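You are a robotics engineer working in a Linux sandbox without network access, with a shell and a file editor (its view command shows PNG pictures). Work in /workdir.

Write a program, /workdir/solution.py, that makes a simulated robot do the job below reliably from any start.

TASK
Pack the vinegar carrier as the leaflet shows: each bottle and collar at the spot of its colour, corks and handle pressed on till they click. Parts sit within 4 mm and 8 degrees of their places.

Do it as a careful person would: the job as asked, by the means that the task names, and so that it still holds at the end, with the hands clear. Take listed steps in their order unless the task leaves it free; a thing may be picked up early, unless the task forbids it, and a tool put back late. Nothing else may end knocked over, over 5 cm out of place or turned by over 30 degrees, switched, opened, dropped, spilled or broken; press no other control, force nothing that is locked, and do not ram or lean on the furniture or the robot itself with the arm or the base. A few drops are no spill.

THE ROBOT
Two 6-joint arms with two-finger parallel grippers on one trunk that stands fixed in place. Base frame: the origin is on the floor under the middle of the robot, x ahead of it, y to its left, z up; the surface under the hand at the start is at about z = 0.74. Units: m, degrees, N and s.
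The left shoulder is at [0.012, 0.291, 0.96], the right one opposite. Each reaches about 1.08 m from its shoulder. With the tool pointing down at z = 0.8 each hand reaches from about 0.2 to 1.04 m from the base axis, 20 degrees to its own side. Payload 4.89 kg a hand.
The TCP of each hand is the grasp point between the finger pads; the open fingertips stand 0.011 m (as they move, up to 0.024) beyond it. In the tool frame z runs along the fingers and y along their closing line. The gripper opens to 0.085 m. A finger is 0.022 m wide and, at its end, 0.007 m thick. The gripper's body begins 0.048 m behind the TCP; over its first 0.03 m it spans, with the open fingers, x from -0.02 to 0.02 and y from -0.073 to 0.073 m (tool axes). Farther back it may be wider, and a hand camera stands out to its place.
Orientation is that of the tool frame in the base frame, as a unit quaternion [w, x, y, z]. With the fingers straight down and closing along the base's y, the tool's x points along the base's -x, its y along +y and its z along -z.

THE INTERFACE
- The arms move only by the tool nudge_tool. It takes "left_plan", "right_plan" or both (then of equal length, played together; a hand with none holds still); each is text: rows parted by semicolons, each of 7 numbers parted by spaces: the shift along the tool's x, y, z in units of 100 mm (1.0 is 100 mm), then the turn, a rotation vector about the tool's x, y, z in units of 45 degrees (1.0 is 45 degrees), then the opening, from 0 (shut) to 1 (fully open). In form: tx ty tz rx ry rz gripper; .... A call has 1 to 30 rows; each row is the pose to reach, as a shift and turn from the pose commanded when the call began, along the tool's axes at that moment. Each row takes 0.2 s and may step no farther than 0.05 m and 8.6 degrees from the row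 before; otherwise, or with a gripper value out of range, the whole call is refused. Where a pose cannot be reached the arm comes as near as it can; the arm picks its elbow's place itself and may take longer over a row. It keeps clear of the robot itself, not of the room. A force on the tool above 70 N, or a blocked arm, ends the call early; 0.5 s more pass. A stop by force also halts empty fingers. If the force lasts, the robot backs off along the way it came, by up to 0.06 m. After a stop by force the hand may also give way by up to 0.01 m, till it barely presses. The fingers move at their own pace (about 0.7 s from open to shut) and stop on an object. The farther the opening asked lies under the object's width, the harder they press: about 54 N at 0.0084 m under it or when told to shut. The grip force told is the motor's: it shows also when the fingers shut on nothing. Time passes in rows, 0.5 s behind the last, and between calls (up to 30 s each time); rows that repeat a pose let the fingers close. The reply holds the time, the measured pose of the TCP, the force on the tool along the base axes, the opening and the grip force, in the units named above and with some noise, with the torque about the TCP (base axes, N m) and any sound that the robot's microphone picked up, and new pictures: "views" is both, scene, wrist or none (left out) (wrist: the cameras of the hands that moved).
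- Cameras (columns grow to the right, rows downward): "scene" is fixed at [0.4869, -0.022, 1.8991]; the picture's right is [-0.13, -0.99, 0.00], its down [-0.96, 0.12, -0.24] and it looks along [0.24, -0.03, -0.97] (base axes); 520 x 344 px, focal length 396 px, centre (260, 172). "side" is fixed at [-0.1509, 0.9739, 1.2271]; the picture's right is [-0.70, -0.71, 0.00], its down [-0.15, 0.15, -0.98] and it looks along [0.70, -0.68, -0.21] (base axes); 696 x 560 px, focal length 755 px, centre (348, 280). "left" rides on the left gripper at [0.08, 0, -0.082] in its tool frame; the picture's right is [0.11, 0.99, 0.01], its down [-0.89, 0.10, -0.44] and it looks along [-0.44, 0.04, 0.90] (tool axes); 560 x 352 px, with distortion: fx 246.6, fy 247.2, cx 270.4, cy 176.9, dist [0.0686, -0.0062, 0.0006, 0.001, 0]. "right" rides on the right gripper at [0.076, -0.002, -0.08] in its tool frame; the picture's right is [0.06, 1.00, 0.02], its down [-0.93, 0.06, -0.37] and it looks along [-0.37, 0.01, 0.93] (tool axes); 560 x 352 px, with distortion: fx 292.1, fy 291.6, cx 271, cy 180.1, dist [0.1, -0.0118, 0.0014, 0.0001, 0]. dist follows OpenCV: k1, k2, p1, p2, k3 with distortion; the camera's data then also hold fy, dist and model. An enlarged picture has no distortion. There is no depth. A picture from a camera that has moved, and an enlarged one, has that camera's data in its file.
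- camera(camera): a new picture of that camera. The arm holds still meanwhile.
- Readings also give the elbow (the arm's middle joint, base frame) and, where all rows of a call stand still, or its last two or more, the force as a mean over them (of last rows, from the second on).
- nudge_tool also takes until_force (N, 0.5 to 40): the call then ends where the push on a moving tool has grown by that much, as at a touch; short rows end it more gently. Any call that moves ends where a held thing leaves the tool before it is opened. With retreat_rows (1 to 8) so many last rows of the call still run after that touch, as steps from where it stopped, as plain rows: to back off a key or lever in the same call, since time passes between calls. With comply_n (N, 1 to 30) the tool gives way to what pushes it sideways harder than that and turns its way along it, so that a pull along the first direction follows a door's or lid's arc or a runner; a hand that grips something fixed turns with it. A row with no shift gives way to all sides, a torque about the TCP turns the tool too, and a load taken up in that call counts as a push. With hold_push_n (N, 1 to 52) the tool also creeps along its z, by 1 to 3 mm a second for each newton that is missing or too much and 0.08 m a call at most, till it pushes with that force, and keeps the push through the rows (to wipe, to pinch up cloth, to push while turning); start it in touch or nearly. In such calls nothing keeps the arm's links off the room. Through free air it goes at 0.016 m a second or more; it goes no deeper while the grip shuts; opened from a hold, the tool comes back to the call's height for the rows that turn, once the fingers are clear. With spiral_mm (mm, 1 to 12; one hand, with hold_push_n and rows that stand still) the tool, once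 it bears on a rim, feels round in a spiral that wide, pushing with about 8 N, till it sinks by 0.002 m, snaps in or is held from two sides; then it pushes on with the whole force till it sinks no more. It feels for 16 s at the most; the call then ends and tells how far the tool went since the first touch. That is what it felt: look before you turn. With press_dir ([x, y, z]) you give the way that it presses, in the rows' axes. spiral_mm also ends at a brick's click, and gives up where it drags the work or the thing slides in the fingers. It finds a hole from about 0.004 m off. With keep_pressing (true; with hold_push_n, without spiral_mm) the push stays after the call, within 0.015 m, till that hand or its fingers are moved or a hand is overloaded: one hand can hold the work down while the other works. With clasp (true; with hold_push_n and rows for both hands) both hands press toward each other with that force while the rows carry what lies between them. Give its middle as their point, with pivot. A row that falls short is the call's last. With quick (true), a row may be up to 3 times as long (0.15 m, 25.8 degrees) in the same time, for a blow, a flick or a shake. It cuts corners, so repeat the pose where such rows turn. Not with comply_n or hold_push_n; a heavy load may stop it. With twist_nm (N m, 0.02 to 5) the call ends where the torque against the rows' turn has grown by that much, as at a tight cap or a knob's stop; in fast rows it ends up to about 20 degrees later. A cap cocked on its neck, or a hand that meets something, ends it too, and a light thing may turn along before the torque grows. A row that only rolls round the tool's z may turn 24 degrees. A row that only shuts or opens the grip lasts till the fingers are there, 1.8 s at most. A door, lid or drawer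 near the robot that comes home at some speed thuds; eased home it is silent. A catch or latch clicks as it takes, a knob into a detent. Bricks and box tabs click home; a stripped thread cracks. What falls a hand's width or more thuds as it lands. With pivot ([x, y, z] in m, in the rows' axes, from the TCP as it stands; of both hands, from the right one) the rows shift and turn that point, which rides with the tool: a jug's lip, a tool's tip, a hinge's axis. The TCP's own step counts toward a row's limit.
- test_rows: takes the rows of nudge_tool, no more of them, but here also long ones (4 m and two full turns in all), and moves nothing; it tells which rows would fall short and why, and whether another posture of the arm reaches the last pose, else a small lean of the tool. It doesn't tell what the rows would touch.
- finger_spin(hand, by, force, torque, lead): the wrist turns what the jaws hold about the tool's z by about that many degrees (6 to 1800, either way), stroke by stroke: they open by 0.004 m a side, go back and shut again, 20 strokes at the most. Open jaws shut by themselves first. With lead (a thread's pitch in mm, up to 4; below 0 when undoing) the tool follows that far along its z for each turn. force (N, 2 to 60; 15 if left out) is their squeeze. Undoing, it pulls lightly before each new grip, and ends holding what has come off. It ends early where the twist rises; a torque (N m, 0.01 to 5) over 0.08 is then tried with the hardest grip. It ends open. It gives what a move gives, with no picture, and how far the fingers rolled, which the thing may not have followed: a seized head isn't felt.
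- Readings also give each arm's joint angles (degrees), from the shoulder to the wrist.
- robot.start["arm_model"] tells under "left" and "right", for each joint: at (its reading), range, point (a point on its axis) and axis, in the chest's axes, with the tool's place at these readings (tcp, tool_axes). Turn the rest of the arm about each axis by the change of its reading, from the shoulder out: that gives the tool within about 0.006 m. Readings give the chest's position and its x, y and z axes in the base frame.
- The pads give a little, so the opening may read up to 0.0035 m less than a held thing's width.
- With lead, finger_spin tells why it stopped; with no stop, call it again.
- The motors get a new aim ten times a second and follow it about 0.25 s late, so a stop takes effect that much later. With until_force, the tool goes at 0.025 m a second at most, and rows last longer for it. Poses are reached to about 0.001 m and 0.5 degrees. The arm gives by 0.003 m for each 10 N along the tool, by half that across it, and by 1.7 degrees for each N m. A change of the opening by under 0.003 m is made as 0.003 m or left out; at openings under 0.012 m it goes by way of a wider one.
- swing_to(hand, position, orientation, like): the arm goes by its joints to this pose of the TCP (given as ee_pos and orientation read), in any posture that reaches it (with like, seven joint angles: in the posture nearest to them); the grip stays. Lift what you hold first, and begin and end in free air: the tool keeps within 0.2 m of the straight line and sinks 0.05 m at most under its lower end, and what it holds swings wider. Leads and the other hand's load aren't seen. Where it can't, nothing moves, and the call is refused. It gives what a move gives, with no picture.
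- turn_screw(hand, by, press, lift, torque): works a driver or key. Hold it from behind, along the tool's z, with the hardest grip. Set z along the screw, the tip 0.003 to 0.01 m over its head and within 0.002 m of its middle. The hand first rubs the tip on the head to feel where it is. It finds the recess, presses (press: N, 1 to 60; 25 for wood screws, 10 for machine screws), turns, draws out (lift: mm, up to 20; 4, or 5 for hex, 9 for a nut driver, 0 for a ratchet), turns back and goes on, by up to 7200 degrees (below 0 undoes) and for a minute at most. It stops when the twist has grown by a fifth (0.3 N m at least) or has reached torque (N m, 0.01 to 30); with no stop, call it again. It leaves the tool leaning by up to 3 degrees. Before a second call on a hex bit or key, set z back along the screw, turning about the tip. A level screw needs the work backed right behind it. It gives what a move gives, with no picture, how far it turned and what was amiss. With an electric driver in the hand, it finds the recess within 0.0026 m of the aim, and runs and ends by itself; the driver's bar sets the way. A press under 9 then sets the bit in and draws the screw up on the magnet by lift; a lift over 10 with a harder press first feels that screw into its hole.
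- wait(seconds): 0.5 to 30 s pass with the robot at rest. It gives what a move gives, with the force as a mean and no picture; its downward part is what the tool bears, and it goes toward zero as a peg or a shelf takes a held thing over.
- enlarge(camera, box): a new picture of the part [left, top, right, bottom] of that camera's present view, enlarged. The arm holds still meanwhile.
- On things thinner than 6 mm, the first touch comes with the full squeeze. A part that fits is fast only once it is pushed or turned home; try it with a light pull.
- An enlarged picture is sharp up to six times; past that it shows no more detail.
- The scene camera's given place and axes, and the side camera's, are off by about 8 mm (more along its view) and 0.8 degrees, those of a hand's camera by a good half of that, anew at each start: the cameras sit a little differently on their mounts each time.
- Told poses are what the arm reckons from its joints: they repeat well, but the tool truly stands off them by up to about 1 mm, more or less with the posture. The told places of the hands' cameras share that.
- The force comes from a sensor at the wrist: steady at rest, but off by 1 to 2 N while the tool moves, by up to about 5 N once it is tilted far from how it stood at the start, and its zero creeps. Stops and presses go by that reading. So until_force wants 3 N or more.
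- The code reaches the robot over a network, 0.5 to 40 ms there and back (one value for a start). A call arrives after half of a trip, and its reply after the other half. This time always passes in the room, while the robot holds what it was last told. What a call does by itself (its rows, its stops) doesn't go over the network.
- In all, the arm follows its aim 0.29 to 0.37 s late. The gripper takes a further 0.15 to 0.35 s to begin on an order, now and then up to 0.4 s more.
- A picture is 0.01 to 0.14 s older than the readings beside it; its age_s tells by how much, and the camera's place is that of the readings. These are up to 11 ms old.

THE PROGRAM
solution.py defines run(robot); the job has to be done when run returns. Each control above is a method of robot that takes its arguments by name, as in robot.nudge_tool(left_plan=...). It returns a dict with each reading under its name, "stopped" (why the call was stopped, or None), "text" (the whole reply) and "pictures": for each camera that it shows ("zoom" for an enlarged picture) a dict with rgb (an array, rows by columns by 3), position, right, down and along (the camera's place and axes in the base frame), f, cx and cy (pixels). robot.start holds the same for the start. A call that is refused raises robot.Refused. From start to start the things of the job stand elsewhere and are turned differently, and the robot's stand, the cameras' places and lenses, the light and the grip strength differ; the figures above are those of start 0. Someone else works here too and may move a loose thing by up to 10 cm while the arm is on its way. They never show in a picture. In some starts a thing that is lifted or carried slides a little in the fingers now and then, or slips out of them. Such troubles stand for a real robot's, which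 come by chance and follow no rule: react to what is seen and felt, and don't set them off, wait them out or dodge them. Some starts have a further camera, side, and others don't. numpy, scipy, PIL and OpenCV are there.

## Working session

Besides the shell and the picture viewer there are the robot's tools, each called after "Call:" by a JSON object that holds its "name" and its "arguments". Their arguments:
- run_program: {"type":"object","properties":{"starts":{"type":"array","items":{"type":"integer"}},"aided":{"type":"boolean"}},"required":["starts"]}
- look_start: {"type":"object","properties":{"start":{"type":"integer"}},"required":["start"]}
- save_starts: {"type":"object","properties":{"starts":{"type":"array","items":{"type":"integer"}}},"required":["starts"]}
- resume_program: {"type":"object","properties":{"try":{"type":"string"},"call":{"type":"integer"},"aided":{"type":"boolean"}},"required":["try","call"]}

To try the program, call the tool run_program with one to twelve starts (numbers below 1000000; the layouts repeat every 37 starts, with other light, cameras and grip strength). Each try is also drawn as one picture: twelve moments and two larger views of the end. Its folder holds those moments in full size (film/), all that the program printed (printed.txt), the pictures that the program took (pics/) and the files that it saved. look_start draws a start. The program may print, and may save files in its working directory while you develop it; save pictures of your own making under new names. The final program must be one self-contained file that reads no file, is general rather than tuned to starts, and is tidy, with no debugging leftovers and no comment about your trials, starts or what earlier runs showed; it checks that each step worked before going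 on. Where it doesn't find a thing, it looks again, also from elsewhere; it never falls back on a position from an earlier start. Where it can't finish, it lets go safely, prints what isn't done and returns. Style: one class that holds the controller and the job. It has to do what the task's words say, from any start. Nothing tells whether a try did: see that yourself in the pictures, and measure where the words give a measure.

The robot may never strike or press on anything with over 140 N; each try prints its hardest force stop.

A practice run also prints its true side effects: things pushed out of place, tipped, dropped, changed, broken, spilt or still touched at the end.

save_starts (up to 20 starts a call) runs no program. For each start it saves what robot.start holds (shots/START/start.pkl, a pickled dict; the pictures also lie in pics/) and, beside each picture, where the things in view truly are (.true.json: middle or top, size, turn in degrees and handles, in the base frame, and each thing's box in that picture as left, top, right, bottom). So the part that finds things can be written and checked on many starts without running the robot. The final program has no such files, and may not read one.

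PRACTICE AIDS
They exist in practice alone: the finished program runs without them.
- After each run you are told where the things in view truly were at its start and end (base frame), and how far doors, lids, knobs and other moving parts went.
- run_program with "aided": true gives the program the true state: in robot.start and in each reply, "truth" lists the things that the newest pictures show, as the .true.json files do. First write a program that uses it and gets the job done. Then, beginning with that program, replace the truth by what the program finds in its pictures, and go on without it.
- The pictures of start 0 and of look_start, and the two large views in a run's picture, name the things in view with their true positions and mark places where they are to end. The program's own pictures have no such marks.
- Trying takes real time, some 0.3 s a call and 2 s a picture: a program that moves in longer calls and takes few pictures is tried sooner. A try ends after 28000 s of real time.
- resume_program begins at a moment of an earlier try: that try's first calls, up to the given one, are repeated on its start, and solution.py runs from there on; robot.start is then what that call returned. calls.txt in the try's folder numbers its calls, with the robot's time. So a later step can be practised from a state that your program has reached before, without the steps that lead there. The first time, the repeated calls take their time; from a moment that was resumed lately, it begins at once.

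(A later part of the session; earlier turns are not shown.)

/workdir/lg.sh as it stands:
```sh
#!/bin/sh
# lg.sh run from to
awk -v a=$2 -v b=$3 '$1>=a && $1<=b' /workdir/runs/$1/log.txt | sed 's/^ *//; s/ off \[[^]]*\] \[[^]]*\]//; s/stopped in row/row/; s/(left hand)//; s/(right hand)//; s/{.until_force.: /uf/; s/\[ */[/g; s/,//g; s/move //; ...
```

```bash
cd /workdir && sed -n 1,460p src/e_job.py
```

```text
# ---------------------------------------------------------------- the job

GRIP_ROOM = 0.016   # how much wider than a thing the fingers open
# How each kind goes in: the height over its place at which it meets a rim, the step
# of the search there, the force that ends the way down, and how far short of home that may be.
FITS = {"bottle": (WALL - FLOOR, 2.2 * MM, 5, 5 * MM), "collar": (BOTTLE_HEIGHT - COLLAR_SEAT, 1.1 * MM, 4, 15 * MM),
        "cork": (CORK_STEM, 1.3 * MM, 10, 6 * MM), "handle": (PEG_TOP - POST_TOP, 1.6 * MM, 10, 6 * MM)}


class Packer:
    """Drives the robot and does the job. A step that fails raises RuntimeError and is tried again."""

    def __init__(self, robot):
        self.robot, self.now = robot, robot.start
        self.troubles = (RuntimeError, robot.Refused)
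        self.table = 0.74
        self.scene = self.make_camera("scene")
        self.hands = [self.make_hand("left", 1), self.make_hand("right", -1)]
        self.carrier, self.handle = make_thing("carrier"), make_thing("handle")
        self.bottles, self.collars = ([make_thing(kind, colour) for colour in COLOURS]
                                      for kind in ("bottle", "collar"))
        self.corks = [make_thing("cork") for _ in COLOURS]
        for bottle, collar, cork in zip(self.bottles, self.collars, self.corks):
            bottle.base, collar.base, cork.base = self.carrier, bottle, bottle
        self.handle.base = self.carrier
        self.parts = [*self.bottles, *self.collars, *self.corks, self.handle]
        self.kit = [self.carrier, *self.bottles, self.handle, make_thing("rack"), *self.collars, *self.corks]
        self.things = [make_thing("leaflet"), *self.kit]
        self.front = self.order = None
        self.on_table = [hand.aim[:3, 3] for hand in self.hands]
        self.in_work = self.carrier

    def make_camera(self, name):
        return SimpleNamespace(name=name, lens=make_view(self.robot.start["pictures"][name]),
                               mount=np.eye(4), bias=np.zeros(3), calibrated=False)

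    def make_hand(self, name, side):
        """`aim` is the commanded pose. Of a held thing, `grip` is its pose in the tool's frame and
        `seeming` how that last looked; `door` is the way out for a bottle between the posts."""
        hand = self.make_camera(name)
        hand.side, hand.foot = side, np.array([0.06, 0.42 * side, 0.96])
        hand.aim, hand.opening = told_pose(self.now, name), FULL_OPENING
        hand.rig = inverse(hand.aim) @ hand.lens.pose
        hand.rest = tool_pose((0.32, 0.04 + 0.46 * side, 1.12), 0)
        hand.held = hand.width = hand.grip = hand.seeming = hand.door = None
        return hand

    # ------------------------------------------------------------ moving

    def tool(self, hand):
        return shifted(told_pose(self.now, hand.name), hand.bias)

    def reading(self, hand, name):
        return self.now[f"{hand.name}_{name}"]

    def play(self, hand, poses, **options):
        """One call of rows; tells whether it was stopped. The commanded pose is reckoned
        along and drawn toward the readings."""
        steps = [inverse(hand.aim) @ pose for pose in poses]
        rows = [[*(step[:3, 3] * 10), *(turn_of(step) / 45), hand.opening / FULL_OPENING] for step in steps]
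        plan = "; ".join(" ".join(f"{value:.5f}" for value in row) for row in rows)
        self.now = self.robot.nudge_tool(**{f"{hand.name}_plan": plan}, **options)
        self.in_work.clicked |= any(sound in str(self.now.get("heard")) for sound in ("snap", "click"))
        aim, told, push = poses[-1], self.tool(hand), self.reading(hand, "wrist_force")[2]
        if push > 10:
            told = shifted(told, (0, 0, -GIVE * push))
        if self.now["stopped"] or "hold_push_n" in options:
            aim = at_height(aim, told[2, 3])
        shift, turn = told[:3, 3] - aim[:3, 3], turn_of(told @ inverse(aim))
        gain = 1 if length(shift) > 0.005 or length(turn) > 2 else 0.25
        hand.aim = shifted(turned_in_place(aim, gain * turn), gain * shift)
        return bool(self.now["stopped"])

    def move(self, hand, *goals, pace=0.04, **options):
        """Moves straight through the goals; tells whether it was stopped on the way."""
        poses = []
        for goal in goals:
            poses += rows_to(hand, poses[-1] if poses else hand.aim, goal, pace)
        while poses:
            far_round = any(length(turn_of(inverse(hand.aim) @ pose)) > 170 for pose in poses[20:30])
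            count = 20 if far_round else 30
            if self.play(hand, poses[:count], **options):
                return True
            poses = poses[count:]
        return False

    def go(self, hand, *goals, **options):
        """Moves through what should be free air."""
        if self.move(hand, *goals, **options) or length(self.reading(hand, "wrist_force")) > 25:
            raise RuntimeError(self.now["stopped"] or "the hand has met something")

    def descend(self, hand, tool, thing):
        """Goes down toward a thing's level; close to tall things, slowly and ready to stop."""
        if clearance(hand, tool, 0.05, self.obstacles(thing, above=0.04)) > 0.025:
            self.go(hand, tool)
        else:
            self.go(hand, tool, pace=0.01, until_force=8)

    def lower(self, hand, z, force, pace=0.004):
        """Goes down to a height or to a touch; tells how far over that height it ends."""
        self.move(hand, at_height(hand.aim, z), pace=pace, until_force=force)
        return self.tool(hand)[2, 3] - z

    def rise(self, hand, height=TRAVEL):
        if hand.aim[2, 3] < self.table + height - 0.01:
            self.go(hand, at_height(hand.aim, self.table + height))

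    def park(self, hand):
        if apart(hand.aim, hand.rest) > 0.02:
            self.rise(hand)
            self.go(hand, hand.rest)

    def hover(self, hand, tool, height=TRAVEL):
        """Brings the hand over a pose, clear of everything, with the other one out of the way."""
        for other in self.hands:
            if other is not hand:
                self.park(other)
        self.rise(hand, height)
        self.go(hand, at_height(tool, self.table + height))

    def set_fingers(self, hand, opening):
        hand.opening = float(np.clip(opening, 0, FULL_OPENING))
        self.play(hand, [hand.aim] * 3)

    # ------------------------------------------------------------ what stands where

    def bodies(self, thing=None):
        """The bodies of all things whose places are known, but for this one."""
        return bodies_of(other for other in self.things
                         if other is not thing and (self.carrier if other.seated else other).known)

    def obstacles(self, thing=None, above=-1.0, missing=True):
        """Points on all things but this one. Missing things may count where they were last seen."""
        others = [other for other in self.things
                  if other is not thing and other.pose is not None and (missing or other.known)]
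        points = np.vstack([apply(other.pose, other.model.points * other.scale) for other in others] + [[(9, 9, 9)]])
        return points[points[:, 2] > self.table + above]

    def room(self, points, thing=None, above=-1.0):
        """Level distance from each point to the nearest thing but this one."""
        return cKDTree(self.obstacles(thing, above)[:, :2]).query(points[..., :2])[0]

    def over_table(self, points):
        """The table is known to lie between the things on it and the places where it was felt."""
        known = np.array(self.on_table + [thing.pose[:3, 3] for thing in self.things if thing.known])
        sides = ConvexHull(known[:, :2]).equations
        return (points[..., :2] @ sides[:, :2].T + sides[:, 2]).max(-1) < 0.04

    def put(self, thing, pose):
        """Notes a thing's pose; what sits on it goes along."""
        for part in self.parts:
            if part.seated and part.base is thing:
                self.put(part, pose @ inverse(thing.pose) @ part.pose)
        thing.pose, thing.known = pose, True

    def place_of(self, part):
        """The pose in which a part is to end, with the carrier's axes."""
        if part.kind == "bottle":
            seat = ((self.order.index(part.colour) - 1) * CELL_PITCH, 0, FLOOR)
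        else:
            seat = (0, 0, {"collar": COLLAR_SEAT, "cork": BOTTLE_HEIGHT - CORK_STEM, "handle": POST_TOP}[part.kind])
        return pose_of(apply(part.base.pose, np.array(seat) * part.scale), (0, 0, heading_of(self.carrier.pose)))

    # ------------------------------------------------------------ looking

    def look(self, camera, points=None):
        """A view from the camera, enlarged around the points if there are any."""
        pose, blinds = shifted(camera.lens.pose, camera.bias), []
        if camera is not self.scene:
            pose = self.tool(camera) @ camera.rig @ camera.mount
            blinds = placed(finger_bodies(self.reading(camera, "opening")), self.tool(camera))
            if camera.held:
                camera.held.pose = self.tool(camera) @ camera.grip
        if points is None:
            picture = self.robot.camera(camera=camera.name)["pictures"][camera.name]
        else:
            size = camera.lens.size
            pixels = project(camera.lens, points, pose).clip(0, size)
            half = size / 2 * np.clip(((np.ptp(pixels, axis=0) + 16) / size).max(), 0.2, 0.98)
            middle = ((pixels.min(0) + pixels.max(0)) / 2).clip(half, size - half)
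            box = [int(round(value)) for value in (*(middle - half), *(middle + half))]
            picture = self.robot.enlarge(camera=camera.name, box=box)["pictures"]["zoom"]
        return make_view(picture, camera.mount, camera.bias, blinds)

    def look_at(self, camera, thing, pose, doubt):
        """An enlarged view of the thing; of a packed bottle, only its neck."""
        corners = thing.model.corners
        if thing.kind == "bottle" and thing.done:
            corners = corners[corners[:, 2] > 0.1]
        corners = apply(pose, corners * thing.scale)
        return self.look(camera, np.vstack([corners + offset for offset in disc(doubt, doubt)]))

    def measure(self, camera, thing, doubt, guess=None):
        """Finds the thing within `doubt` of where it is thought to be; tells whether it is there.
        If the doubt is great, so is that about which side it lies on."""
        guess = thing.pose if guess is None else guess
        unsized = thing.pose is None and thing.kind in ("leaflet", "carrier")
        scales = np.arange(0.92, 1.09, 0.02) if unsized else [thing.scale]
        models = ways_to_lie(thing) if doubt > 0.01 else [thing.model]
        view, bodies = self.look_at(camera, thing, guess, doubt), self.bodies(thing)
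        result = identify(view, models, scales, guess, doubt, bodies, rough=not camera.calibrated)
        pose, least = result.pose, 0.5
        if camera is self.scene:
            pose, least = as_told(view, result), 0.42
        elif camera.calibrated:
            least = 0.38 if apart(pose, guess) < 0.002 and thing is not self.handle else 0.55
            if thing.kind in LOOKALIKES and pose[2, 3] < self.table + 0.01 and result.support < 0.75:
                least = max(least, identify(view, [LOOKALIKES[thing.kind]], scales, pose, 0.012, bodies).support)
            if thing is self.carrier and thing.known and apart(pose, guess) < 0.0035:
                pose = shifted(pose, 0.6 * (guess - pose)[:3, 3])
        if result.support < least or result.weakest < 0.7 * least or result.share < 0.2:
            return False
        thing.model, thing.labelled = result.model, thing.labelled and apart(pose, guess) < 0.005
        self.put(thing, pose)
        for other in self.kit if thing is self.carrier else [thing]:
            other.scale = result.scale
        return True

    def spot(self, camera, view=None):
        """Looks all over one picture for the things whose places aren't known."""
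        view = view or self.look(camera)
        for thing in self.things:
            if thing.known or thing.seated:
                continue
            for guess in sightings(view, thing, self.table, self.bodies())[:3]:
                if guess.merit > 0.3 and self.confirm(camera, thing, guess):
                    break
        green, yellow = self.bottles[1:]
        if all(bottle.known and not bottle.tried for bottle in (green, yellow)) and green.warmth > yellow.warmth:
            green.pose, green.warmth, yellow.pose, yellow.warmth = yellow.pose, yellow.warmth, green.pose, green.warmth
            green.labelled = yellow.labelled = False

    def confirm(self, camera, thing, guess):
        pose = guess.pose
        if thing is self.carrier and self.order and abs(wrapped(heading_of(pose) - heading_of(thing.pose))) > 90:
            pose = turned_in_place(pose, (0, 0, 180))
        thing.model, thing.warmth, thing.labelled = guess.model, guess.warmth, False
        return self.measure(camera, thing, max(0.015, thing.model.radius / 10), pose)

    def review(self, hand):
        """Checks in one picture that the things under the hand stand where they are thought to."""
        view = self.look(hand)
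        for thing in self.things:
            if not thing.known or thing.seated or thing is hand.held or apart(thing.pose, hand.aim) > 0.25:
                continue
            bodies = self.bodies(thing)
            if visible_edges(view, thing.model, thing.pose, thing.scale, bodies).share < 0.6:
                continue
            _, pose = search(view, thing.model, swung(thing.model, thing.pose, 2), thing.scale,
                             disc(0.016, 0.002), 0.002, bodies)[0]
            result = fit([view], thing.model, pose, thing.scale, (5, 5, 0, 0, 0, 0, 0), bodies)
            if result.weakest < 0.45 or apart(result.pose, thing.pose) > 0.003:
                thing.known = self.measure(hand, thing, 0.025)
        if any(thing.pose is not None and not thing.known for thing in self.things):
            self.spot(hand, view)

    def find(self, thing):
        """Looks for a missing thing: from the scene camera, then from the hands all over the table.
        Tells whether its place is known."""
        if thing.known:
            return True
        for hand in self.hands:
            self.park(hand)
        self.spot(self.scene)
        if thing.kind in LOOKALIKES and (not thing.known or thing.misses % 3 == 2):
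            for other in self.collars + self.corks:     # from afar, one may have been taken for another
                other.known = other.seated
        near = next((other.pose[:3, 3] for other in (thing, self.carrier) if other.pose is not None), (0.7, 0, 0))
        places = sorted(grid((0.55, 0.8), (-0.35, -0.1, 0.15, 0.4)), key=lambda place: length((place - near)[:2]))
        for place, turn in [(near, 0), (near, 120), (near, -120)] + [(place, 0) for place in places]:
            if not thing.known:
                hand = self.nearest_hand(place)
                self.hover(hand, lookout(hand, place, bearing(place - hand.foot) + turn), TRAVEL + 0.05)
                self.spot(hand)
        return thing.known

    def need(self, *things):
        for thing in things:
            if not self.find(thing):
                thing.misses += 1
                raise RuntimeError(f"the {thing.name} is not to be seen")

    def nearest_hand(self, place):
        return min(self.hands, key=lambda hand: length((place - hand.foot)[:2]))

    def stations(self, hand, thing):
        """Poses from which the hand's camera shows the thing from several sides, the best first."""
        def sight(tool):
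            view, tool = copy(hand.lens), within_reach(hand, at_height(tool, self.table + TRAVEL))
            view.pose, view.blinds = tool @ hand.rig, placed(finger_bodies(hand.opening), tool)
            return min(0.8, visible_edges(view, thing.model, thing.pose, thing.scale, self.bodies(thing)).share)

        place = thing.pose[:3, 3]
        headings = bearing(place - hand.foot) + np.array([0, 72, 144, -72, -144])
        return sorted((lookout(hand, place - 0.06 * toward(heading), heading) for heading in headings),
                      key=sight, reverse=True)

    def examine(self, thing, label=False):
        """Measures a loose thing from over it and checks what stands around it.
        With `label`, goes round a bottle until its label shows."""
        self.need(thing)
        hand = self.nearest_hand(thing.pose[:3, 3])
        hand.opening = width_of(thing) + GRIP_ROOM
        for tool in self.stations(hand, thing):
            self.hover(hand, tool)
            thing.known = self.measure(hand, thing, 0.025)
            self.review(hand)
            if thing.known and (not label or thing.model.tipped or thing.labelled or self.read_label(hand, thing)):
                break
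        if not thing.known:
            thing.misses += 1
            raise RuntimeError(f"the {thing.name} is not where it was")

    def read_label(self, hand, bottle):
        way = label_bearing(self.look_at(hand, bottle, bottle.pose, 0.003), bottle, self.bodies(bottle))
        if way is not None:
            bottle.pose, bottle.labelled = pose_of(bottle.pose[:3, 3], (0, 0, way)), True
        return bottle.labelled

    # ------------------------------------------------------------ getting ready

    def feel_table(self, hand):
        """Touches the table at a free place; tells its height."""
        places = grid(np.arange(0.48, 0.8, 0.02), np.arange(-0.3, 0.3, 0.02))
        room = self.room(places).clip(max=0.05) + self.room(places, above=0.04).clip(max=0.13)
        cost = length(places - (0.5, 0.1 * hand.side, 0)) - 10 * room
        for _ in range(3):
            place = places[cost.argmin()]
            hand.opening = 0.0
            self.hover(hand, tool_pose(place, 0))
            self.descend(hand, tool_pose(place + (0, 0, self.table + tip_reach(0) + 0.04), 0), None)
            touched = self.lower(hand, self.table + tip_reach(0) - 0.03, 4, pace=0.0025) > 0.004
            height = self.tool(hand)[2, 3] - tip_reach(0)
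            self.rise(hand)
            if touched and height < self.table + 0.02:
                self.on_table.append(place)
                return height
            cost[places[:, 0] < place[0] + 0.05] = np.inf
        raise RuntimeError("the table was not felt")

    def calibrate(self, hand):
        """Measures the table's height, the camera's mount, the kit's size and the carrier's pose."""
        first = not any(other.calibrated for other in self.hands)
        rise = np.array([0, 0, self.feel_table(hand) - self.table])
        if first:
            self.shift_scene(rise)
        else:
            hand.bias, hand.aim = hand.bias - rise, shifted(hand.aim, -rise)
        hand.opening = FULL_OPENING
        carrier, views = self.carrier, []
        self.hover(hand, lookout(hand, carrier.pose[:3, 3], bearing(carrier.pose[:3, 3] - hand.foot)))
        seen = carrier.pose
        if not self.measure(hand, carrier, 0.04):
            carrier.known = False
            raise RuntimeError("the carrier is not where it was seen")
        yaw, stations = heading_of(carrier.pose), []
        for turn, ahead, aside, height in ((90, -0.08, 0, 0), (-90, -0.08, 0, 0), (0, 0.02, 0.06, 0.06),
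                                           (180, 0.02, 0.06, 0.02)):
            place = carrier.pose[:3, 3] + ahead * toward(yaw + turn) + aside * toward(yaw + turn + 90)
            stations.append((lookout(hand, place, yaw + turn), TRAVEL + height))
        for tool, height in sorted(stations, key=lambda station: arm_for(hand, station[0]).twist):
            self.hover(hand, tool, height)
            views.append(self.look_at(hand, carrier, carrier.pose, 0.015))
        result = fit(views, carrier.model, carrier.pose, carrier.scale, (10, 10, 0, 0, 0, 3, 3 if first else 0.05),
                     self.bodies(carrier), (12, 10, 8, 6, 4, 3, 2, 1.5, 1.2, 1, 0.8), loose_mount=True)
        if result.support < 0.6:
            raise RuntimeError("the views of the carrier do not agree")
        if first:
            self.shift_scene(result.pose[:3, 3] - seen[:3, 3])
        hand.mount, hand.calibrated, carrier.pose = hand.mount @ result.mount, True, result.pose
        for thing in self.kit:
            thing.scale = result.scale
        self.read_spots(views)

    def shift_scene(self, shift):
        """Corrects the scene camera, and all that it has seen, by what a hand has measured."""
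        self.table += shift[2]
        self.scene.bias = self.scene.bias + shift
        for thing in self.things:
            if thing.pose is not None:
                thing.pose = shifted(thing.pose, shift)

    def read_spots(self, views):
        for view in views:
            votes = spot_votes(view, self.carrier, self.bodies(self.carrier))
            ranked = sorted(votes, key=votes.get, reverse=True)
            if ranked and votes[ranked[0]] > max(0.5, votes[ranked[1]] + 0.15):
                self.front, self.order = ranked[0]

    def seek_spots(self):
        """Looks at the carrier's walls from further places until the spots are read."""
        middle, yaw = self.carrier.pose[:3, 3], heading_of(self.carrier.pose)
        for turn in (90, -90, 55, -55, 125, -125):
            if self.order:
                return
            place = middle - 0.14 * toward(yaw + turn)
            hand = self.nearest_hand(place)
            self.hover(hand, lookout(hand, place, yaw + turn))
            if self.measure(hand, self.carrier, 0.01):
                self.read_spots([self.look_at(hand, self.carrier, self.carrier.pose, 0.005)])
        if not self.order:
            raise RuntimeError("the coloured spots could not be read")

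    def prepare(self):
        """Finds all things, measures the cameras, and gets the carrier within reach of both hands."""
        carrier = self.carrier
        self.need(carrier)
        first = self.nearest_hand(carrier.pose[:3, 3])
        if not first.calibrated:
            self.calibrate(first)
        self.need(*self.parts)
        self.on_table += [part.pose[:3, 3] for part in self.parts]
        near = self.shared(apply(carrier.pose, grid((-CELL_PITCH, CELL_PITCH), (0,)))).all()
        if not near and carrier.moves < 3 and next(self.free_places(carrier, carrier.model), None) is not None:
            self.examine(carrier)
            self.bring_near(carrier)
            self.examine(carrier)
        for hand in self.hands:
            if not hand.calibrated:
                self.calibrate(hand)
        self.seek_spots()

    # ------------------------------------------------------------ planning

    def grasps(self, hand, thing, lean, deliver):
        """Poses of the TCP that grip the thing where it is. On a thing that has tipped over,
        the hand leans so that it can stand it up. A far handle may be fetched by its edges."""
        yaw, width = heading_of(thing.pose), width_of(thing)
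        if thing.kind == "carrier":
            options = [(end * POST_AT, yaw + turn) for end in (-1, 1) for turn in (-90, 90)]
        elif thing.kind == "handle":
            along = POST_AT - hand.rig[0, 3] + 0.008    # one hole is then under the camera
            options = [(-along, yaw), (along, yaw + 180)]
            options += [] if deliver else product((-0.07, 0.07), (yaw, yaw + 180))
        else:
            options = [(0, yaw + turn) for turn in range(0, 360, 15 if thing.model.round else 180)]
        for along, heading in options:
            pinch = apply(own_pose(thing), np.array([along, 0, thing.model.pad]) * thing.scale)
            ways = [heading + 180] + [heading] * (lean > 0)
            if thing.model.tipped and thing.kind != "collar" and not thing.model.round:
                ways = [yaw + 180]
            elif thing.kind == "handle" and not deliver and 0 < lean <= 20:
                ways.append(bearing(pinch - hand.foot))
            for way in ways:
                tool = leaned(tool_pose(pinch, heading), way, lean) @ pose_of((0, 0, PAD - tip_reach(width)))
                yield shifted(tool, (0, 0, max(0, self.table + 3 * MM - lowest_tip(tool, width))))

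    def delivery(self, hand, part, grip):
        """The pose of the TCP that puts the part in its place, with the fingers across the carrier
        and a label toward the spots; or None."""
        place, tools = self.place_of(part), []
        for turn in (0, 180):
            spin = turn - (heading_of(inverse(grip)) if part.model.round else 0)
            if part.labelled and abs(wrapped(spin - 90 * self.front)) > 7:
                continue
            tool = place @ pose_of(turn=(0, 0, spin)) @ inverse(grip)
            if reaches(hand, tool) and (lean_of(tool) < 4 or
                                        clearance(hand, tool, 0.045, self.obstacles(part, 0.197 * part.scale)) > 0.004):
```

```bash
cd /workdir && sed -n 460,900p src/e_job.py
```

```text
                                        clearance(hand, tool, 0.045, self.obstacles(part, 0.197 * part.scale)) > 0.004):
                tools.append(tool)
        return min(tools, key=lambda tool: abs(arm_for(hand, tool).twist), default=None)

    def effort(self, hand, tool, width, obstacles):
        """How awkward it is to have the open hand in this pose; infinite if it can't be there."""
        gap = clearance(hand, tool, width + GRIP_ROOM, obstacles) if reaches(hand, tool) else 0
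        if gap < 0.004 or (tool @ hand.rig)[2, 3] < self.table + 0.035:
            return np.inf
        return abs(arm_for(hand, tool).twist) / 150 + apart(tool, hand.aim) + 0.02 / min(gap, 0.025)

    def choose_grasp(self, thing, deliver):
        """The hand and pose that grip the thing with most room and least lean; or None.
        Grips that were tried before come last."""
        obstacles, best = self.obstacles(thing, missing=False), (np.inf, None)
        for rank, lean in enumerate((48, 40, 53, 25, 10, 0, -15) if thing.model.tipped else (0, 5, 10, 15, 20, 26, 33, 40)):
            for hand in self.hands:
                for tool in self.grasps(hand, thing, lean, deliver) if hand.calibrated and best[0] > rank else ():
                    cost = rank + 20 * abs(tool[2, 1]) + self.effort(hand, tool, width_of(thing), obstacles)
                    cost += 5 * (thing.model.tipped and lean < 40)
                    cost += sum(length(turn_of(inverse(tool) @ tried)) < 20 for tried in thing.tried)
                    if cost < best[0] and not (deliver and self.delivery(hand, thing, grip_for(tool, thing)) is None):
                        best = (cost, (hand, tool))
        return best[1]

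    def shared(self, points):
        """Whether both hands reach the points with ease."""
        return np.all([length((points - hand.foot)[..., :2]) < EASY_REACH for hand in self.hands], axis=0)

    def free_places(self, thing, model):
        """Poses on the table where the thing has room and both hands reach it, the nearest first."""
        rim = grid(*(np.linspace(-half, half, int(half / 0.012) + 2) * thing.scale for half in model.half[:2]))
        work = grid((-CELL_PITCH, CELL_PITCH) if thing is self.carrier else (0,), (0,))
        offsets, options = disc(0.6, 0.015), []
        for turn in (0,) if model.round else range(0, 360, 30) if model.tipped else (0, -12, 12, -24, 24, -50, 50, 90):
            pose = pose_of((*thing.pose[:2, 3], self.table), (0, 0, heading_of(thing.pose) + turn))
            shifts = offsets[self.shared(apply(pose, work) + offsets[:, None] + (0.015, 0, 0)).all(1)]
            shifts = shifts[self.over_table(apply(pose, rim) + shifts[:, None]).all(1)]
            points = apply(pose, rim) + shifts[:, None]
            gaps = np.minimum(self.room(points, thing), self.room(points, thing, above=0.04) - 0.012).min(1)
            costs = length(shifts) + (0 if model.tipped else turn / 90) ** 2 + 100 * (0.07 - gaps).clip(min=0) ** 2
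            options += [(cost, pose, shift) for cost, gap, shift in zip(costs, gaps, shifts) if gap > 0.012]
        for _, pose, shift in sorted(options, key=lambda option: option[0]):
            place = shifted(pose, shift)
            swept = [apply(step, rim) for step in between(thing.pose, place, 0.015)] if thing is self.carrier else []
            if not swept or self.room(np.vstack(swept), thing, above=0.04).min() > 0.01:
                yield place

    def choose_rest(self, hand):
        """How and where to set the held thing down: upright if the grip allows it, else where the next
        grip can stand it up. Tells its model, its pose, and the pose of its own axes."""
        thing = hand.held
        obstacles = self.obstacles(thing)
        for next_lean, model in product((48, 0), ways_to_lie(thing)):
            frame = frame_of(model, thing.scale)
            if lean_of(frame @ inverse(hand.grip)) > 52:
                continue
            for place in islice(self.free_places(thing, model), 0, 1500, 7):
                poses = [turned_in_place(place, (0, 0, turn)) for turn in range(0, 360, 30 if model.round else 360)]
                efforts = [self.effort(hand, pose @ frame @ inverse(hand.grip), hand.width, obstacles)
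                           for pose in poses]
                resting = copy(thing)
                resting.model, resting.pose = model, poses[np.argmin(efforts)]
                next_efforts = (self.effort(other, tool, width_of(resting), obstacles) for other in self.hands
                                for tool in self.grasps(other, resting, next_lean * model.tipped, deliver=False))
                if min(efforts) < np.inf and any(effort < np.inf for effort in next_efforts):
                    return model, resting.pose, own_pose(resting)
        raise RuntimeError(f"there is no free place for the {thing.name}")

    def bottle_way(self, hand, end):
        """A corner by way of which the held bottle gets to a place around all tall things,
        the way's cost, and the least gap on it."""
        bottle = hand.held
        start, end = (hand.aim @ hand.grip)[:3, 3] * (1, 1, 0), end * (1, 1, 0)
        corners = (start + end) / 2 + disc(0.32, 0.02)
        ways = np.concatenate([np.linspace(start, corners, 25), np.linspace(corners, end, 25)])
        steps = length(np.diff(ways, axis=0))
        gaps = self.room(ways[1:], bottle, above=0.04) - BOTTLE_RADIUS * bottle.scale
        out = length((ways[1:] - hand.foot)[..., :2])
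        limit = max(EASY_REACH, out[0].max())
        strain = 300 * ((out - limit).clip(min=0) + (0.35 - out).clip(min=0))
        costs = (steps * (1 + 30 * np.exp(-gaps / 0.007) + strain)).sum(0)
        best = costs.argmin()
        return corners[best], costs[best], gaps[:, best].min()

    # ------------------------------------------------------------ taking and carrying

    def take(self, thing, hand, tool):
        """Brings the open fingers around the thing, with a last look from just over it, and grips it."""
        seen = thing.pose
        clear = seen[2, 3] + 2 * thing.model.half[2] * thing.scale - lowest_tip(tool, width_of(thing))
        thing.tried.append(tool)
        hand.opening = width_of(thing) + GRIP_ROOM
        self.hover(hand, tool)
        self.descend(hand, shifted(tool, (0, 0, clear + 0.025)), thing)
        if not self.measure(hand, thing, 0.008) or apart(seen, thing.pose) > 0.006:
            raise RuntimeError(f"the {thing.name} has moved")
        tool = thing.pose @ inverse(seen) @ tool
        self.go(hand, shifted(tool, (0, 0, clear + 0.006)), pace=0.015)
        if self.lower(hand, tool[2, 3], 6) > 0.002:
            raise RuntimeError(f"the fingers do not get around the {thing.name}")
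        self.grip(hand, thing)

    def grip(self, hand, thing):
        """Shuts the fingers on the thing and measures how it sits in them.
        A collar cracks easily, so the fingers close a little further each time until they feel it."""
        hand.width = width_of(thing)
        if thing.kind == "collar":
            for squeeze in np.arange(0, 3.7, 0.3) * MM:
                self.set_fingers(hand, hand.width + 0.0045)
                self.set_fingers(hand, hand.width - squeeze)
                if self.feels(hand):
                    break
        else:
            self.set_fingers(hand, 0)
        if not self.feels(hand) or self.reading(hand, "opening") > hand.width + 0.005:
            self.set_fingers(hand, hand.width + GRIP_ROOM)
            raise RuntimeError(f"the fingers missed the {thing.name}")
        tool = self.tool(hand)
        hand.held, hand.grip, thing.model = thing, grip_for(tool, thing), thing.upright
        view = self.look_at(hand, thing, tool @ hand.grip, 0.012)
        result = fit([view], thing.model, tool @ hand.grip, thing.scale, (1, 1, 0, 0, 0, 0, 1), self.bodies(thing))
        if result.support > 0.45:
            hand.grip = inverse(tool) @ result.pose
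        hand.seeming = self.fit_held(hand, view, hand.grip)

    def feels(self, hand):
        return self.reading(hand, "opening") > hand.width - 0.006 and self.reading(hand, "grip_force") > 0.7

    def holds(self, hand):
        """Whether the thing is still in the fingers. The light grip on a collar isn't always felt."""
        if self.feels(hand) or hand.held.kind != "collar":
            return self.feels(hand)
        view = self.look_at(hand, hand.held, self.tool(hand) @ hand.grip, 0.012)
        return self.find_held(hand, view).support > 0.6

    def fit_held(self, hand, view, grip):
        thing, tool = hand.held, self.tool(hand)
        result = fit([view], thing.model, tool @ grip, thing.scale, (2, 0.3, 0.3, 0.3, 3, 0, 0),
                     self.bodies(thing), axes=tool[:3, :3])
        result.grip = inverse(tool) @ result.pose
        return result

    def find_held(self, hand, view):
        """Fits the held thing as it sat last, and if that suits badly, as it may have slid."""
        thing, before = hand.held, hand.seeming
        result = self.fit_held(hand, view, before.grip)
        if result.support > before.support - 0.15 and result.weakest > before.weakest - 0.25:
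            return result
        guesses = [shifted(turned_about(before.grip, PINCH, (0, pitch * 0.3 / thing.model.radius, 0)), (x, 0, z))
                   for pitch in (-1, 0, 1) for x in (-0.005, 0, 0.005) for z in (-0.005, 0, 0.006, 0.013)]
        other = best_of([self.fit_held(hand, view, guess) for guess in guesses])
        return other if other.support > result.support + 0.08 else result

    def check_grip(self, hand):
        """Looks whether the held thing has slid in the fingers, and notes how it sits now.
        Tells whether that could be seen."""
        thing, before = hand.held, hand.seeming
        if not self.holds(hand):
            raise RuntimeError(f"the {thing.name} has left the fingers")
        result = self.find_held(hand, self.look_at(hand, thing, self.tool(hand) @ hand.grip, 0.012))
        if result.support < 0.35:
            return False
        if length(apply(result.grip - before.grip, thing.model.corners)).max() > 0.001 + thing.model.radius / 70:
            hand.grip, hand.seeming = result.grip @ inverse(before.grip) @ hand.grip, result
        return True

    def carry(self, hand, tool):
        """Carries the held thing to over a pose of the TCP, keeping it low where the way is free."""
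        thing, start = hand.held, hand.aim
        points = apply(hand.grip, thing.model.points * thing.scale)
        hang = max(pose[2, 3] - apply(pose, points)[:, 2].min() for pose in (start, tool))
        way, free = [start, tool], tilt_of(tool @ inverse(start)) < 30
        height = max(start[2, 3], self.table + hang + 0.05)
        if not free:
            way = [start]
        elif thing.kind == "bottle":
            corner, _, gap = self.bottle_way(hand, (tool @ hand.grip)[:3, 3])
            free = gap > 0.002
            way = [start, shifted(start, corner - (start @ hand.grip)[:3, 3]), tool] if free else [start]
        elif thing is not self.carrier:
            way, tall = [start], self.obstacles(thing, above=0.04)
            for pose in rows_to(hand, at_height(start, height), at_height(tool, height), 0.025):
                free = min(clearance(hand, pose, 0.05, tall), self.room(apply(pose, points), thing, 0.04).min()) > 0.05
                if not free:
                    break
                way.append(pose)
        self.go(hand, *[at_height(pose, height) for pose in way], pace=0.025)
        if not free:
            self.hover(hand, tool, max(TRAVEL, PEG_TOP * thing.scale + hang + 0.02))

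    def release(self, hand):
        hand.held.pose = self.tool(hand) @ hand.grip
        hand.held = hand.door = None
        self.set_fingers(hand, hand.width + GRIP_ROOM)

    def set_down(self, hand):
        """Sets the held thing down on a free place that both hands reach."""
        thing = hand.held
        thing.pose = self.tool(hand) @ hand.grip
        model, place, own = self.choose_rest(hand)
        self.carry(hand, own @ inverse(hand.grip))
        if thing is not self.carrier:
            self.check_grip(hand)
        tool = own @ inverse(hand.grip)
        self.descend(hand, shifted(tool, (0, 0, 0.04)), thing)
        if self.lower(hand, tool[2, 3] - 0.005, 8 if thing is self.carrier else 4) > 0.019:
            self.go(hand, shifted(tool, (0, 0, 0.05)))
            raise RuntimeError(f"something lies under the {thing.name}")
        self.release(hand)
        thing.model, thing.pose = model, place
        self.rise(hand)

    def bring_near(self, thing):
        thing.moves += 1
        choice = self.choose_grasp(thing, deliver=False)
        if choice is None:
            raise RuntimeError(f"no grip reaches the {thing.name}")
        self.take(thing, *choice)
        self.set_down(choice[0])

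    def fetch(self, part):
        """Takes the part in a grip that gets it to its place; tells the hand. Where there is
        no such grip, the part is first stood on a better place."""
        for _ in range(4):
            label = part.kind == "bottle" and part.moves < 3
            self.examine(part, label)
            self.need(self.carrier)
            part.labelled &= label
            choice = not part.model.tipped and part.labelled == label and self.choose_grasp(part, deliver=True)
            if choice:
                self.take(part, *choice)
                return choice[0]
            self.bring_near(part)
        raise RuntimeError(f"no grip gets the {part.name} to its place")

    # ------------------------------------------------------------ packing

    def line_up(self, hand, offset):
        """The pose of the TCP that holds the part off its place by an offset in the carrier's axes."""
        tool = self.delivery(hand, hand.held, hand.grip)
        if tool is None:
            raise RuntimeError(f"this grip does not get the {hand.held.name} to its place")
        return shifted(tool, self.carrier.pose[:3, :3] @ offset)

    def take_aim(self, hand):
        """Measures anew the held part and what it goes onto."""
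        part = hand.held
        if not self.check_grip(hand):
            raise RuntimeError(f"the {part.name} sits askew in the fingers")
        if not self.measure(hand, part.base, 0.008) and not self.measure(hand, self.carrier, 0.02):
            self.carrier.known = False
            self.spot(hand)
            self.spot(self.scene)
            raise RuntimeError("the carrier is not where it was")

    def bring_bottle(self, hand, bottle):
        """Brings the bottle over its cell by way of a long wall, between the posts."""
        inward = -0.004 * (self.order.index(bottle.colour) - 1)
        over = (WALL - FLOOR) * bottle.scale + 0.014
        door = min((np.array([inward, side * 0.075 * bottle.scale, over]) for side in (-1, 1)),
                   key=lambda offset: self.bottle_way(hand, apply(self.place_of(bottle), offset))[1])
        self.carry(hand, self.line_up(hand, door))
        door[2] = max(over, hand.aim[2, 3] - self.line_up(hand, (0, 0, 0))[2, 3])
        self.go(hand, self.line_up(hand, door))
        self.take_aim(hand)
        hand.door = self.line_up(hand, door + (0, 0, 0.03))
        self.go(hand, *[self.line_up(hand, offset) for offset in (door, door * (1, 0, 1), (inward, 0, over))],
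                pace=0.015)

    def bring_to_neck(self, hand, part):
        """Brings a collar or a cork over its bottle's mouth."""
        self.carry(hand, self.line_up(hand, (0, 0, 0)))
        self.take_aim(hand)
        self.go(hand, self.line_up(hand, (0, 0, FITS[part.kind][0] * part.scale + 0.035)))
        self.take_aim(hand)

    def bring_handle(self, hand, handle):
        """Brings the handle over the pegs, after a look at them from beside it."""
        over = self.line_up(hand, (0, 0, 0))
        stations = [over @ pose_of((0.03, side * 0.1 * handle.scale, 0)) for side in (-1, 1)]
        self.carry(hand, min(stations, key=lambda tool: length((tool[:3, 3] - hand.foot)[:2])))
        self.rise(hand)
        self.take_aim(hand)
        self.go(hand, at_height(self.line_up(hand, (0, 0, 0)), hand.aim[2, 3]), pace=0.02)

    def insert(self, hand, part):
        """Feels for the spot at which the held part goes past the rim under it, and lowers it home."""
        rim, step, force, slack = FITS[part.kind]
        rim *= part.scale
        for offset in disc(2 * step, step):
            over = self.line_up(hand, offset + (0, 0, rim + 0.004))
            if hand.aim[2, 3] < over[2, 3]:
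                self.go(hand, at_height(hand.aim, over[2, 3] + 0.003))
            self.go(hand, over, pace=0.015)
            passed = self.lower(hand, over[2, 3] - 0.011, 4, pace=0.0012) < 0.002
            if not passed or part.kind == "collar":
                self.check_grip(hand)
            held = inverse(self.place_of(part)) @ self.tool(hand) @ hand.grip
            if passed and held[2, 3] < rim - 0.003 and tilt_of(held) < 10:
                home = self.tool(hand)[2, 3] - held[2, 3]
                if self.lower(hand, home - 0.003, force, pace=0.003) < slack + 0.003:
                    return
                break
        raise RuntimeError(f"the {part.name} does not go to its place")

    def in_place(self, part):
        """Looks, from several sides if need be, whether the part is at its place."""
        last, place = part.pose, self.place_of(part)
        hand = min(self.hands, key=lambda hand: apart(hand.aim, place))
        part.pose, part.model, part.labelled = place, part.upright, False
        for tool in [hand.aim] * (apart(hand.aim, place) < 0.05) + self.stations(hand, part)[:3]:
            self.hover(hand, tool)
            if self.measure(hand, part, 0.005, place) and apart(part.pose, place) < 0.006:
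                return True
        part.pose, part.known = last, False
        return False

    def centre(self, hand, bottle):
        """Lifts a bottle that stands off the middle of its cell, and sets it right."""
        self.measure(hand, self.carrier, 0.005)
        if apart(bottle.pose, self.place_of(bottle)) > 0.0028:
            tool = self.delivery(hand, bottle, hand.grip)
            self.take(bottle, hand, shifted(tool, (bottle.pose - self.place_of(bottle))[:3, 3]))
            self.go(hand, shifted(hand.aim, (0, 0, 0.004)))
            self.go(hand, self.line_up(hand, (0, 0, 0.004)))
            self.lower(hand, hand.aim[2, 3] - 0.008, 5, pace=0.002)
            self.release(hand)
            bottle.pose = self.place_of(bottle)

    def seat(self, part):
        """Gets the part into its place."""
        self.need(self.carrier)
        dropped_there = not part.known and apart(part.pose, self.place_of(part)) < 0.02
        if not (dropped_there and self.in_place(part)):
            part.clicked = False
            hand = self.fetch(part)
            {"bottle": self.bring_bottle, "handle": self.bring_handle}.get(part.kind, self.bring_to_neck)(hand, part)
            self.insert(hand, part)
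            self.release(hand)
            if not self.in_place(part):
                if self.find(part):
                    raise RuntimeError(f"the {part.name} has not stayed in its place")
                part.pose, part.model = self.place_of(part), part.upright
            elif part.kind == "bottle":
                self.centre(hand, part)
        part.seated = part.known = True
        within = inverse(self.carrier.pose) @ part.pose
        self.carrier.model.cargo = self.carrier.model.cargo + placed(part.model.solids,
                                                                     pose_of(within[:3, 3] / part.scale))

    def press(self, part):
        """Presses a cork or the handle with the shut fingertips until it clicks."""
        grip = inverse(tool_pose((0, 0, 2 * part.model.half[2] * part.scale + tip_reach(0)), 0))
        hands = [hand for hand in self.hands if self.delivery(hand, part, grip) is not None]
        if not hands:
            raise RuntimeError(f"the {part.name} is out of reach")
        hand = min(hands, key=lambda hand: apart(hand.aim, part.pose))
        hand.opening = 0.0
        self.hover(hand, self.delivery(hand, part, grip))
        for along in (0,) if part.kind == "cork" else (0, -0.075, 0.075):
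            over = self.delivery(hand, part, grip) @ pose_of((along * part.scale, 0, -0.012))
            self.go(hand, over)
            if not 0.003 < self.lower(hand, over[2, 3] - 0.02, 5) < 0.016:
                self.carrier.known = False
                raise RuntimeError(f"the {part.name} was not felt in its place")
            self.play(hand, [hand.aim] * 8, hold_push_n=52)
            if not part.clicked:
                self.move(hand, shifted(hand.aim, (0, 0, -10 * GIVE)), pace=0.001)
            self.go(hand, over)
            if part.clicked:
                return
        raise RuntimeError(f"the {part.name} did not click")

    def pack(self, part):
        self.in_work = part
        if not part.seated:
            self.seat(part)
        else:
            self.examine(self.carrier)
        if part.kind in ("cork", "handle") and not part.clicked:
            self.press(part)

    def recover(self):
        """After a failed step: notes a load that is lost, and sets down one that is still held."""
        for hand in self.hands:
            if hand.held:
                self.set_fingers(hand, hand.opening)
                if self.holds(hand):
                    if hand.door is not None:
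                        self.go(hand, at_height(hand.aim, hand.door[2, 3]), hand.door, pace=0.015)
                        hand.door = None
                    self.set_down(hand)
                else:
                    hand.held.known = False
                    self.release(hand)

    def persist(self, step, *arguments):
        """Tries a step several times; tells whether it has worked."""
        for _ in range(6):
            try:
                self.recover()
                step(*arguments)
                return True
            except self.troubles as trouble:
                print(f"Setback: {trouble}")
        return False

    def pack_all(self, parts):
        """Packs the parts of one step of the leaflet; one that gives trouble gets a second turn."""
        for part in parts * 2:
            part.done = part.done or self.persist(self.pack, part)
        return all(part.done for part in parts)

    def let_go(self):
        """Sets down what is held, at worst on what lies under it, and draws the hands back."""
        with suppress(*self.troubles):
            self.recover()
        for hand in self.hands:
            with suppress(*self.troubles):
                if hand.held:
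                    self.lower(hand, self.table, 5)
                    self.release(hand)
                self.park(hand)

    def run(self):
        try:
            if self.persist(self.prepare):
                bottles = sorted(self.bottles, key=lambda bottle: apart(bottle.pose, self.carrier.pose))
                for parts in (bottles, self.collars, self.corks, [self.handle]):
                    if not self.pack_all(parts):
                        break
        finally:
            self.let_go()
            left = [part.name for part in self.parts if not part.done]
            print(f"Not done: {', '.join(left)}." if left else "The carrier is packed.")


def run(robot):
    Packer(robot).run()
```

```bash
cd /workdir && ls runs/022_start56 | head -30; ls runs/022_start56/film; grep -n "blocked" -r runs/*/log.txt | cut -c1-220; grep -n -A3 "^57\b" runs/022_start56/calls.txt | cut -c1-400; ./lg.sh 022_start56 0 49 | cut -c1-150 | head -60
```

```text
calls.txt
film
film.png
log.pkl
log.txt
m004_leaflet.jpg
m005_carrier.jpg
m006_red_bottle.jpg
m007_green_bottle.jpg
m008_yellow_bottle.jpg
m009_handle.jpg
m010_rack.jpg
m011_red_collar.jpg
m012_green_collar.jpg
m013_yellow_collar.jpg
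m014_cork.jpg
m015_cork.jpg
m016_cork.jpg
m022_carrier.jpg
m032_calib.jpg
m032_calib1.jpg
m032_calib2.jpg
m032_calib3.jpg
m034_carrier.jpg
m036_red_bottle.jpg
m039_carrier.jpg
m043_held_carrier.jpg
m051_carrier.jpg
m053_carrier.jpg
m054_cork.jpg
00_0s.png
01_50s.png
02_101s.png
03_152s.png
04_249s.png
05_386s.png
06_611s.png
07_729s.png
08_783s.png
09_937s.png
10_1042s.png
11_1081s.png
runs/011_start5/log.txt:18: 19  22.9   move l 25 [584.4  -4.3 778.2] off [ 4.5 -4.3 44.7] [-0.4 -0.9 -0. ] F [0.5, -0.1, 1.7] op 0.0/0.0 g 67 {'until_force': 4}  stopped in row 13 (left hand): the arm was blocked (forear
runs/019_start42/log.txt:17: 18  23.7   move l 28 [563.  -11.1 789.2] off [  3.  -11.2  55.2] [-0.6 -1.  -0.1] F [-0.9, 0.0, 0.6] op 0.0/0.0 g 25.3 {'until_force': 4}  stopped in row 16 (left hand): the arm was blocked (
runs/021_start53/log.txt:169:176 249.2   move r 21 [ 674.8 -228.8  807.6] off [-0.2  0.1  0.3] [-19.5  -2.4   6.6] F [-1.3, -0.7, -0.9] op 30.8/30.4 g 2.5   stopped in row 19 (right hand): the arm was blocked (hand on so
runs/021_start53/log.txt:170:176 249.2 !! Trying again: stopped in row 19 (right hand): the arm was blocked (hand on something outside); the commanded pose is now the measured one
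runs/022_start56/log.txt:52: 57  86.5   move r 29 [481.5  28.5 770.8] off [ 1.4  8.4 38.9] [ 0.6 -1.  -0.2] F [-0.4, -0.3, -0.3] op 0.0/0.0 g 32.9 {'until_force': 4}  stopped in row 23 (right hand): the arm was blocked (
57:57 86.5 s nudge_tool
58-58 88.6 s nudge_tool
59-59 90.3 s nudge_tool
60-60 90.3 s enlarge
1 l 11 [320.4 500.3 1119.4] F [0.1 -0.6 0.2] op 85.1/85.0 g 0.0 
2 r 6 [320. -419.3 1120. ] F [0.2 0.4 -0.7] op 85.1/85.0 g 0.0 
4 M scene leaflet True sup 1.00/1.00 sh 1.00 [1030. -296.3 740. ] d [4.8 -1.7] 
5 M scene carrier True sup 0.86/0.82 sh 1.00 [870.2 78.2 740. ] d [-11. -0.9] err [6.2 -3.8 0.8] tilt 0 yaw -0.5
6 M scene red bottle True sup 0.87/0.82 sh 1.00 [947.5 219.8 740. ] d [-7.1 0.7] err [7.5 -4.2 1. ] tilt 0
7 M scene green bottle True sup 0.86/0.76 sh 1.00 [666.1 55.2 740. ] d [-11.5 0.3] err [6.1 -3.8 1. ] tilt 0
8 M scene yellow bottle True sup 0.91/0.88 sh 1.00 [944. 384.9 740. ] d [-4.7 4.4] err [10. -1.1 1. ] tilt 0
9 M scene handle True sup 1.00/1.00 sh 1.00 [957.9 -163.2 740. ] d [-6. 1.8] err [8.9 0.8 2.4] tilt 0 yaw -0.4
10 M scene rack True sup 0.99/0.99 sh 1.00 [795. -243.7 740. ] d [-5.6 0.6] 
11 M scene red collar True sup 0.91/0.83 sh 1.00 [760.9 -96.4 740. ] d [2.3 2.6] err [13.9 -2.4 2.4] tilt 0
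12 M scene green collar True sup 0.99/0.98 sh 1.00 [875.3 -357.4 740. ] d [-3.9 -0.4] err [16.3 -0.4 2.4] tilt 0
13 M scene yellow collar True sup 0.92/0.90 sh 1.00 [866.2 -247. 740. ] d [3.3 -2.5] err [15.2 -1. 2.4] tilt 0
14 M scene cork True sup 0.84/0.77 sh 1.00 [733.6 -140.4 740. ] d [-1.3 0.1] err [15.6 -1.4 2. ] tilt 0
15 M scene cork True sup 0.64/0.59 sh 1.00 [714. 0.3 740. ] d [1.4 -1.4] err [16. -2.7 2. ] tilt 0
16 M scene cork True sup 0.68/0.60 sh 1.00 [665.4 -273. 740. ] d [-0.9 -1. ] err [16.4 -0. 2. ] tilt 0
17 l 12 [499.7 100.1 1039.9] F [-0.1 0.9 -0.1] op 0.0/0.0 g 33.2 
18 l 6 [499.6 100. 804.7] F [0.4 0.4 1.0] op 0.0/0.0 g 33.0 
19 l 29 [499.1 100.2 761.9] F [0.3 0.2 1.1] op 0.0/0.0 g 32.5 uf4} row 20 : touch 
20 l 7 [499.8 100.5 1039.7] F [0.1 -0.4 -0.6] op 0.0/0.0 g 32.7 
21 l 10 [881.3 78.3 1036.6] F [-0.2 0.3 0.3] op 85.1/85.0 g 0.0 
22 M left carrier True sup 0.74/0.69 sh 1.00 [861.3 86.3 737.9] d [-19.9 7.6] err [-2.7 4.3 -1.3] tilt 0 yaw -0.4
23 l 1 [881. 77.6 1056.6] F [0.4 -0.2 -0.2] op 85.1/85.0 g 0.0 
24 l 20 [852.9 22.8 1057.5] F [0.2 0.7 0.1] op 85.1/85.0 g 0.2 
26 l 13 [847.4 164.5 1037.1] F [0.5 -0.6 -0.2] op 85.1/85.0 g 0.0 
28 l 2 [846.8 164.5 1097.5] F [-0.4 -0.3 -0.1] op 85.1/85.0 g 0.1 
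29 l 12 [869.9 148.3 1098. ] F [0.0 0.0 -0.3] op 85.1/85.0 g 0.1 
31 l 12 [863.4 13.6 1037.9] F [0.3 0.1 -0.2] op 85.1/85.0 g 0.0 
32 calib left sup 0.81 scale 0.9378 [-3.3 4.2 4.2] [0.5 0. -0.2] table 0.7379 [0. 0. 0.] [-16.2 4. -2.1] -1 ('red' 'green' 'yellow') err [0.9 0.7 -0.5
33 l 17 [810.2 105.8 1037.6] F [0.1 -0.3 0.4] op 27.7/27.3 g 0.1 
34 M left carrier True sup 0.82/0.78 sh 0.85 [865.2 82.9 737.9] d [0.2 0.2] err [1.2 0.9 -0.5] tilt 0 yaw -0.3
36 M left red bottle True sup 0.82/0.81 sh 1.00 [939.9 224.3 737.9] d [-0.1 0.9] err [-0.1 0.3 -0.5] tilt 0
36 == bring carrier
37 l 8 [776.5 66.6 1037.8] F [0.6 0.2 0.1] op 27.7/27.3 g 0.0 
38 l 2 [776.3 66.4 994.1] F [0.1 -0.5 0.5] op 27.7/27.3 g 0.1 
39 M left carrier True sup 0.91/0.89 sh 0.90 [864.6 82.7 737.9] d [-0.4 -0.1] err [0.6 0.7 -0.5] tilt 0 yaw -0.2
40 l 2 [776. 65.4 975. ] F [0.2 -0.1 0.6] op 27.7/27.3 g 0.1 
41 l 14 [775.7 66. 920.6] F [0.0 0.2 0.4] op 27.7/27.3 g 0.0 uf6} 
42 l 3 [775.6 66. 920.7] F [0.3 -0.2 0.3] op 11.2/0.0 g 40.9 
43 took carrier sup 0.88/0.84 sh 0.76 [-0.1 90.8 79.3] d [-0.3 0.1 0.1] raw [0. 0. 0.] 0.0 err [-0. 0.4 -0.5] tilt 0 yaw -0.2
44 l 17 [490.6 -164.6 970.8] F [0.5 -0.1 -2.5] op 11.2/0.0 g 40.7 
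45 l 1 [490.7 -164.4 960.6] F [0.1 -0.3 -2.1] op 11.2/0.0 g 40.2 
46 l 12 [490.3 -164.8 920.8] F [0.0 -0.1 -1.9] op 11.2/0.0 g 40.4 uf8} row 12 : touch 
47 l 3 [490.3 -164.8 920.8] F [0.3 -0.3 0.1] op 27.7/27.3 g 0.1 
48 l 3 [490.3 -165. 1037.4] F [0.1 -0.4 -0.2] op 27.7/27.3 g 0.1 
49 l 18 [317.9 498.8 1121. ] F [-0.1 -0.3 0.0] op 27.7/27.3 g 0.0 
```

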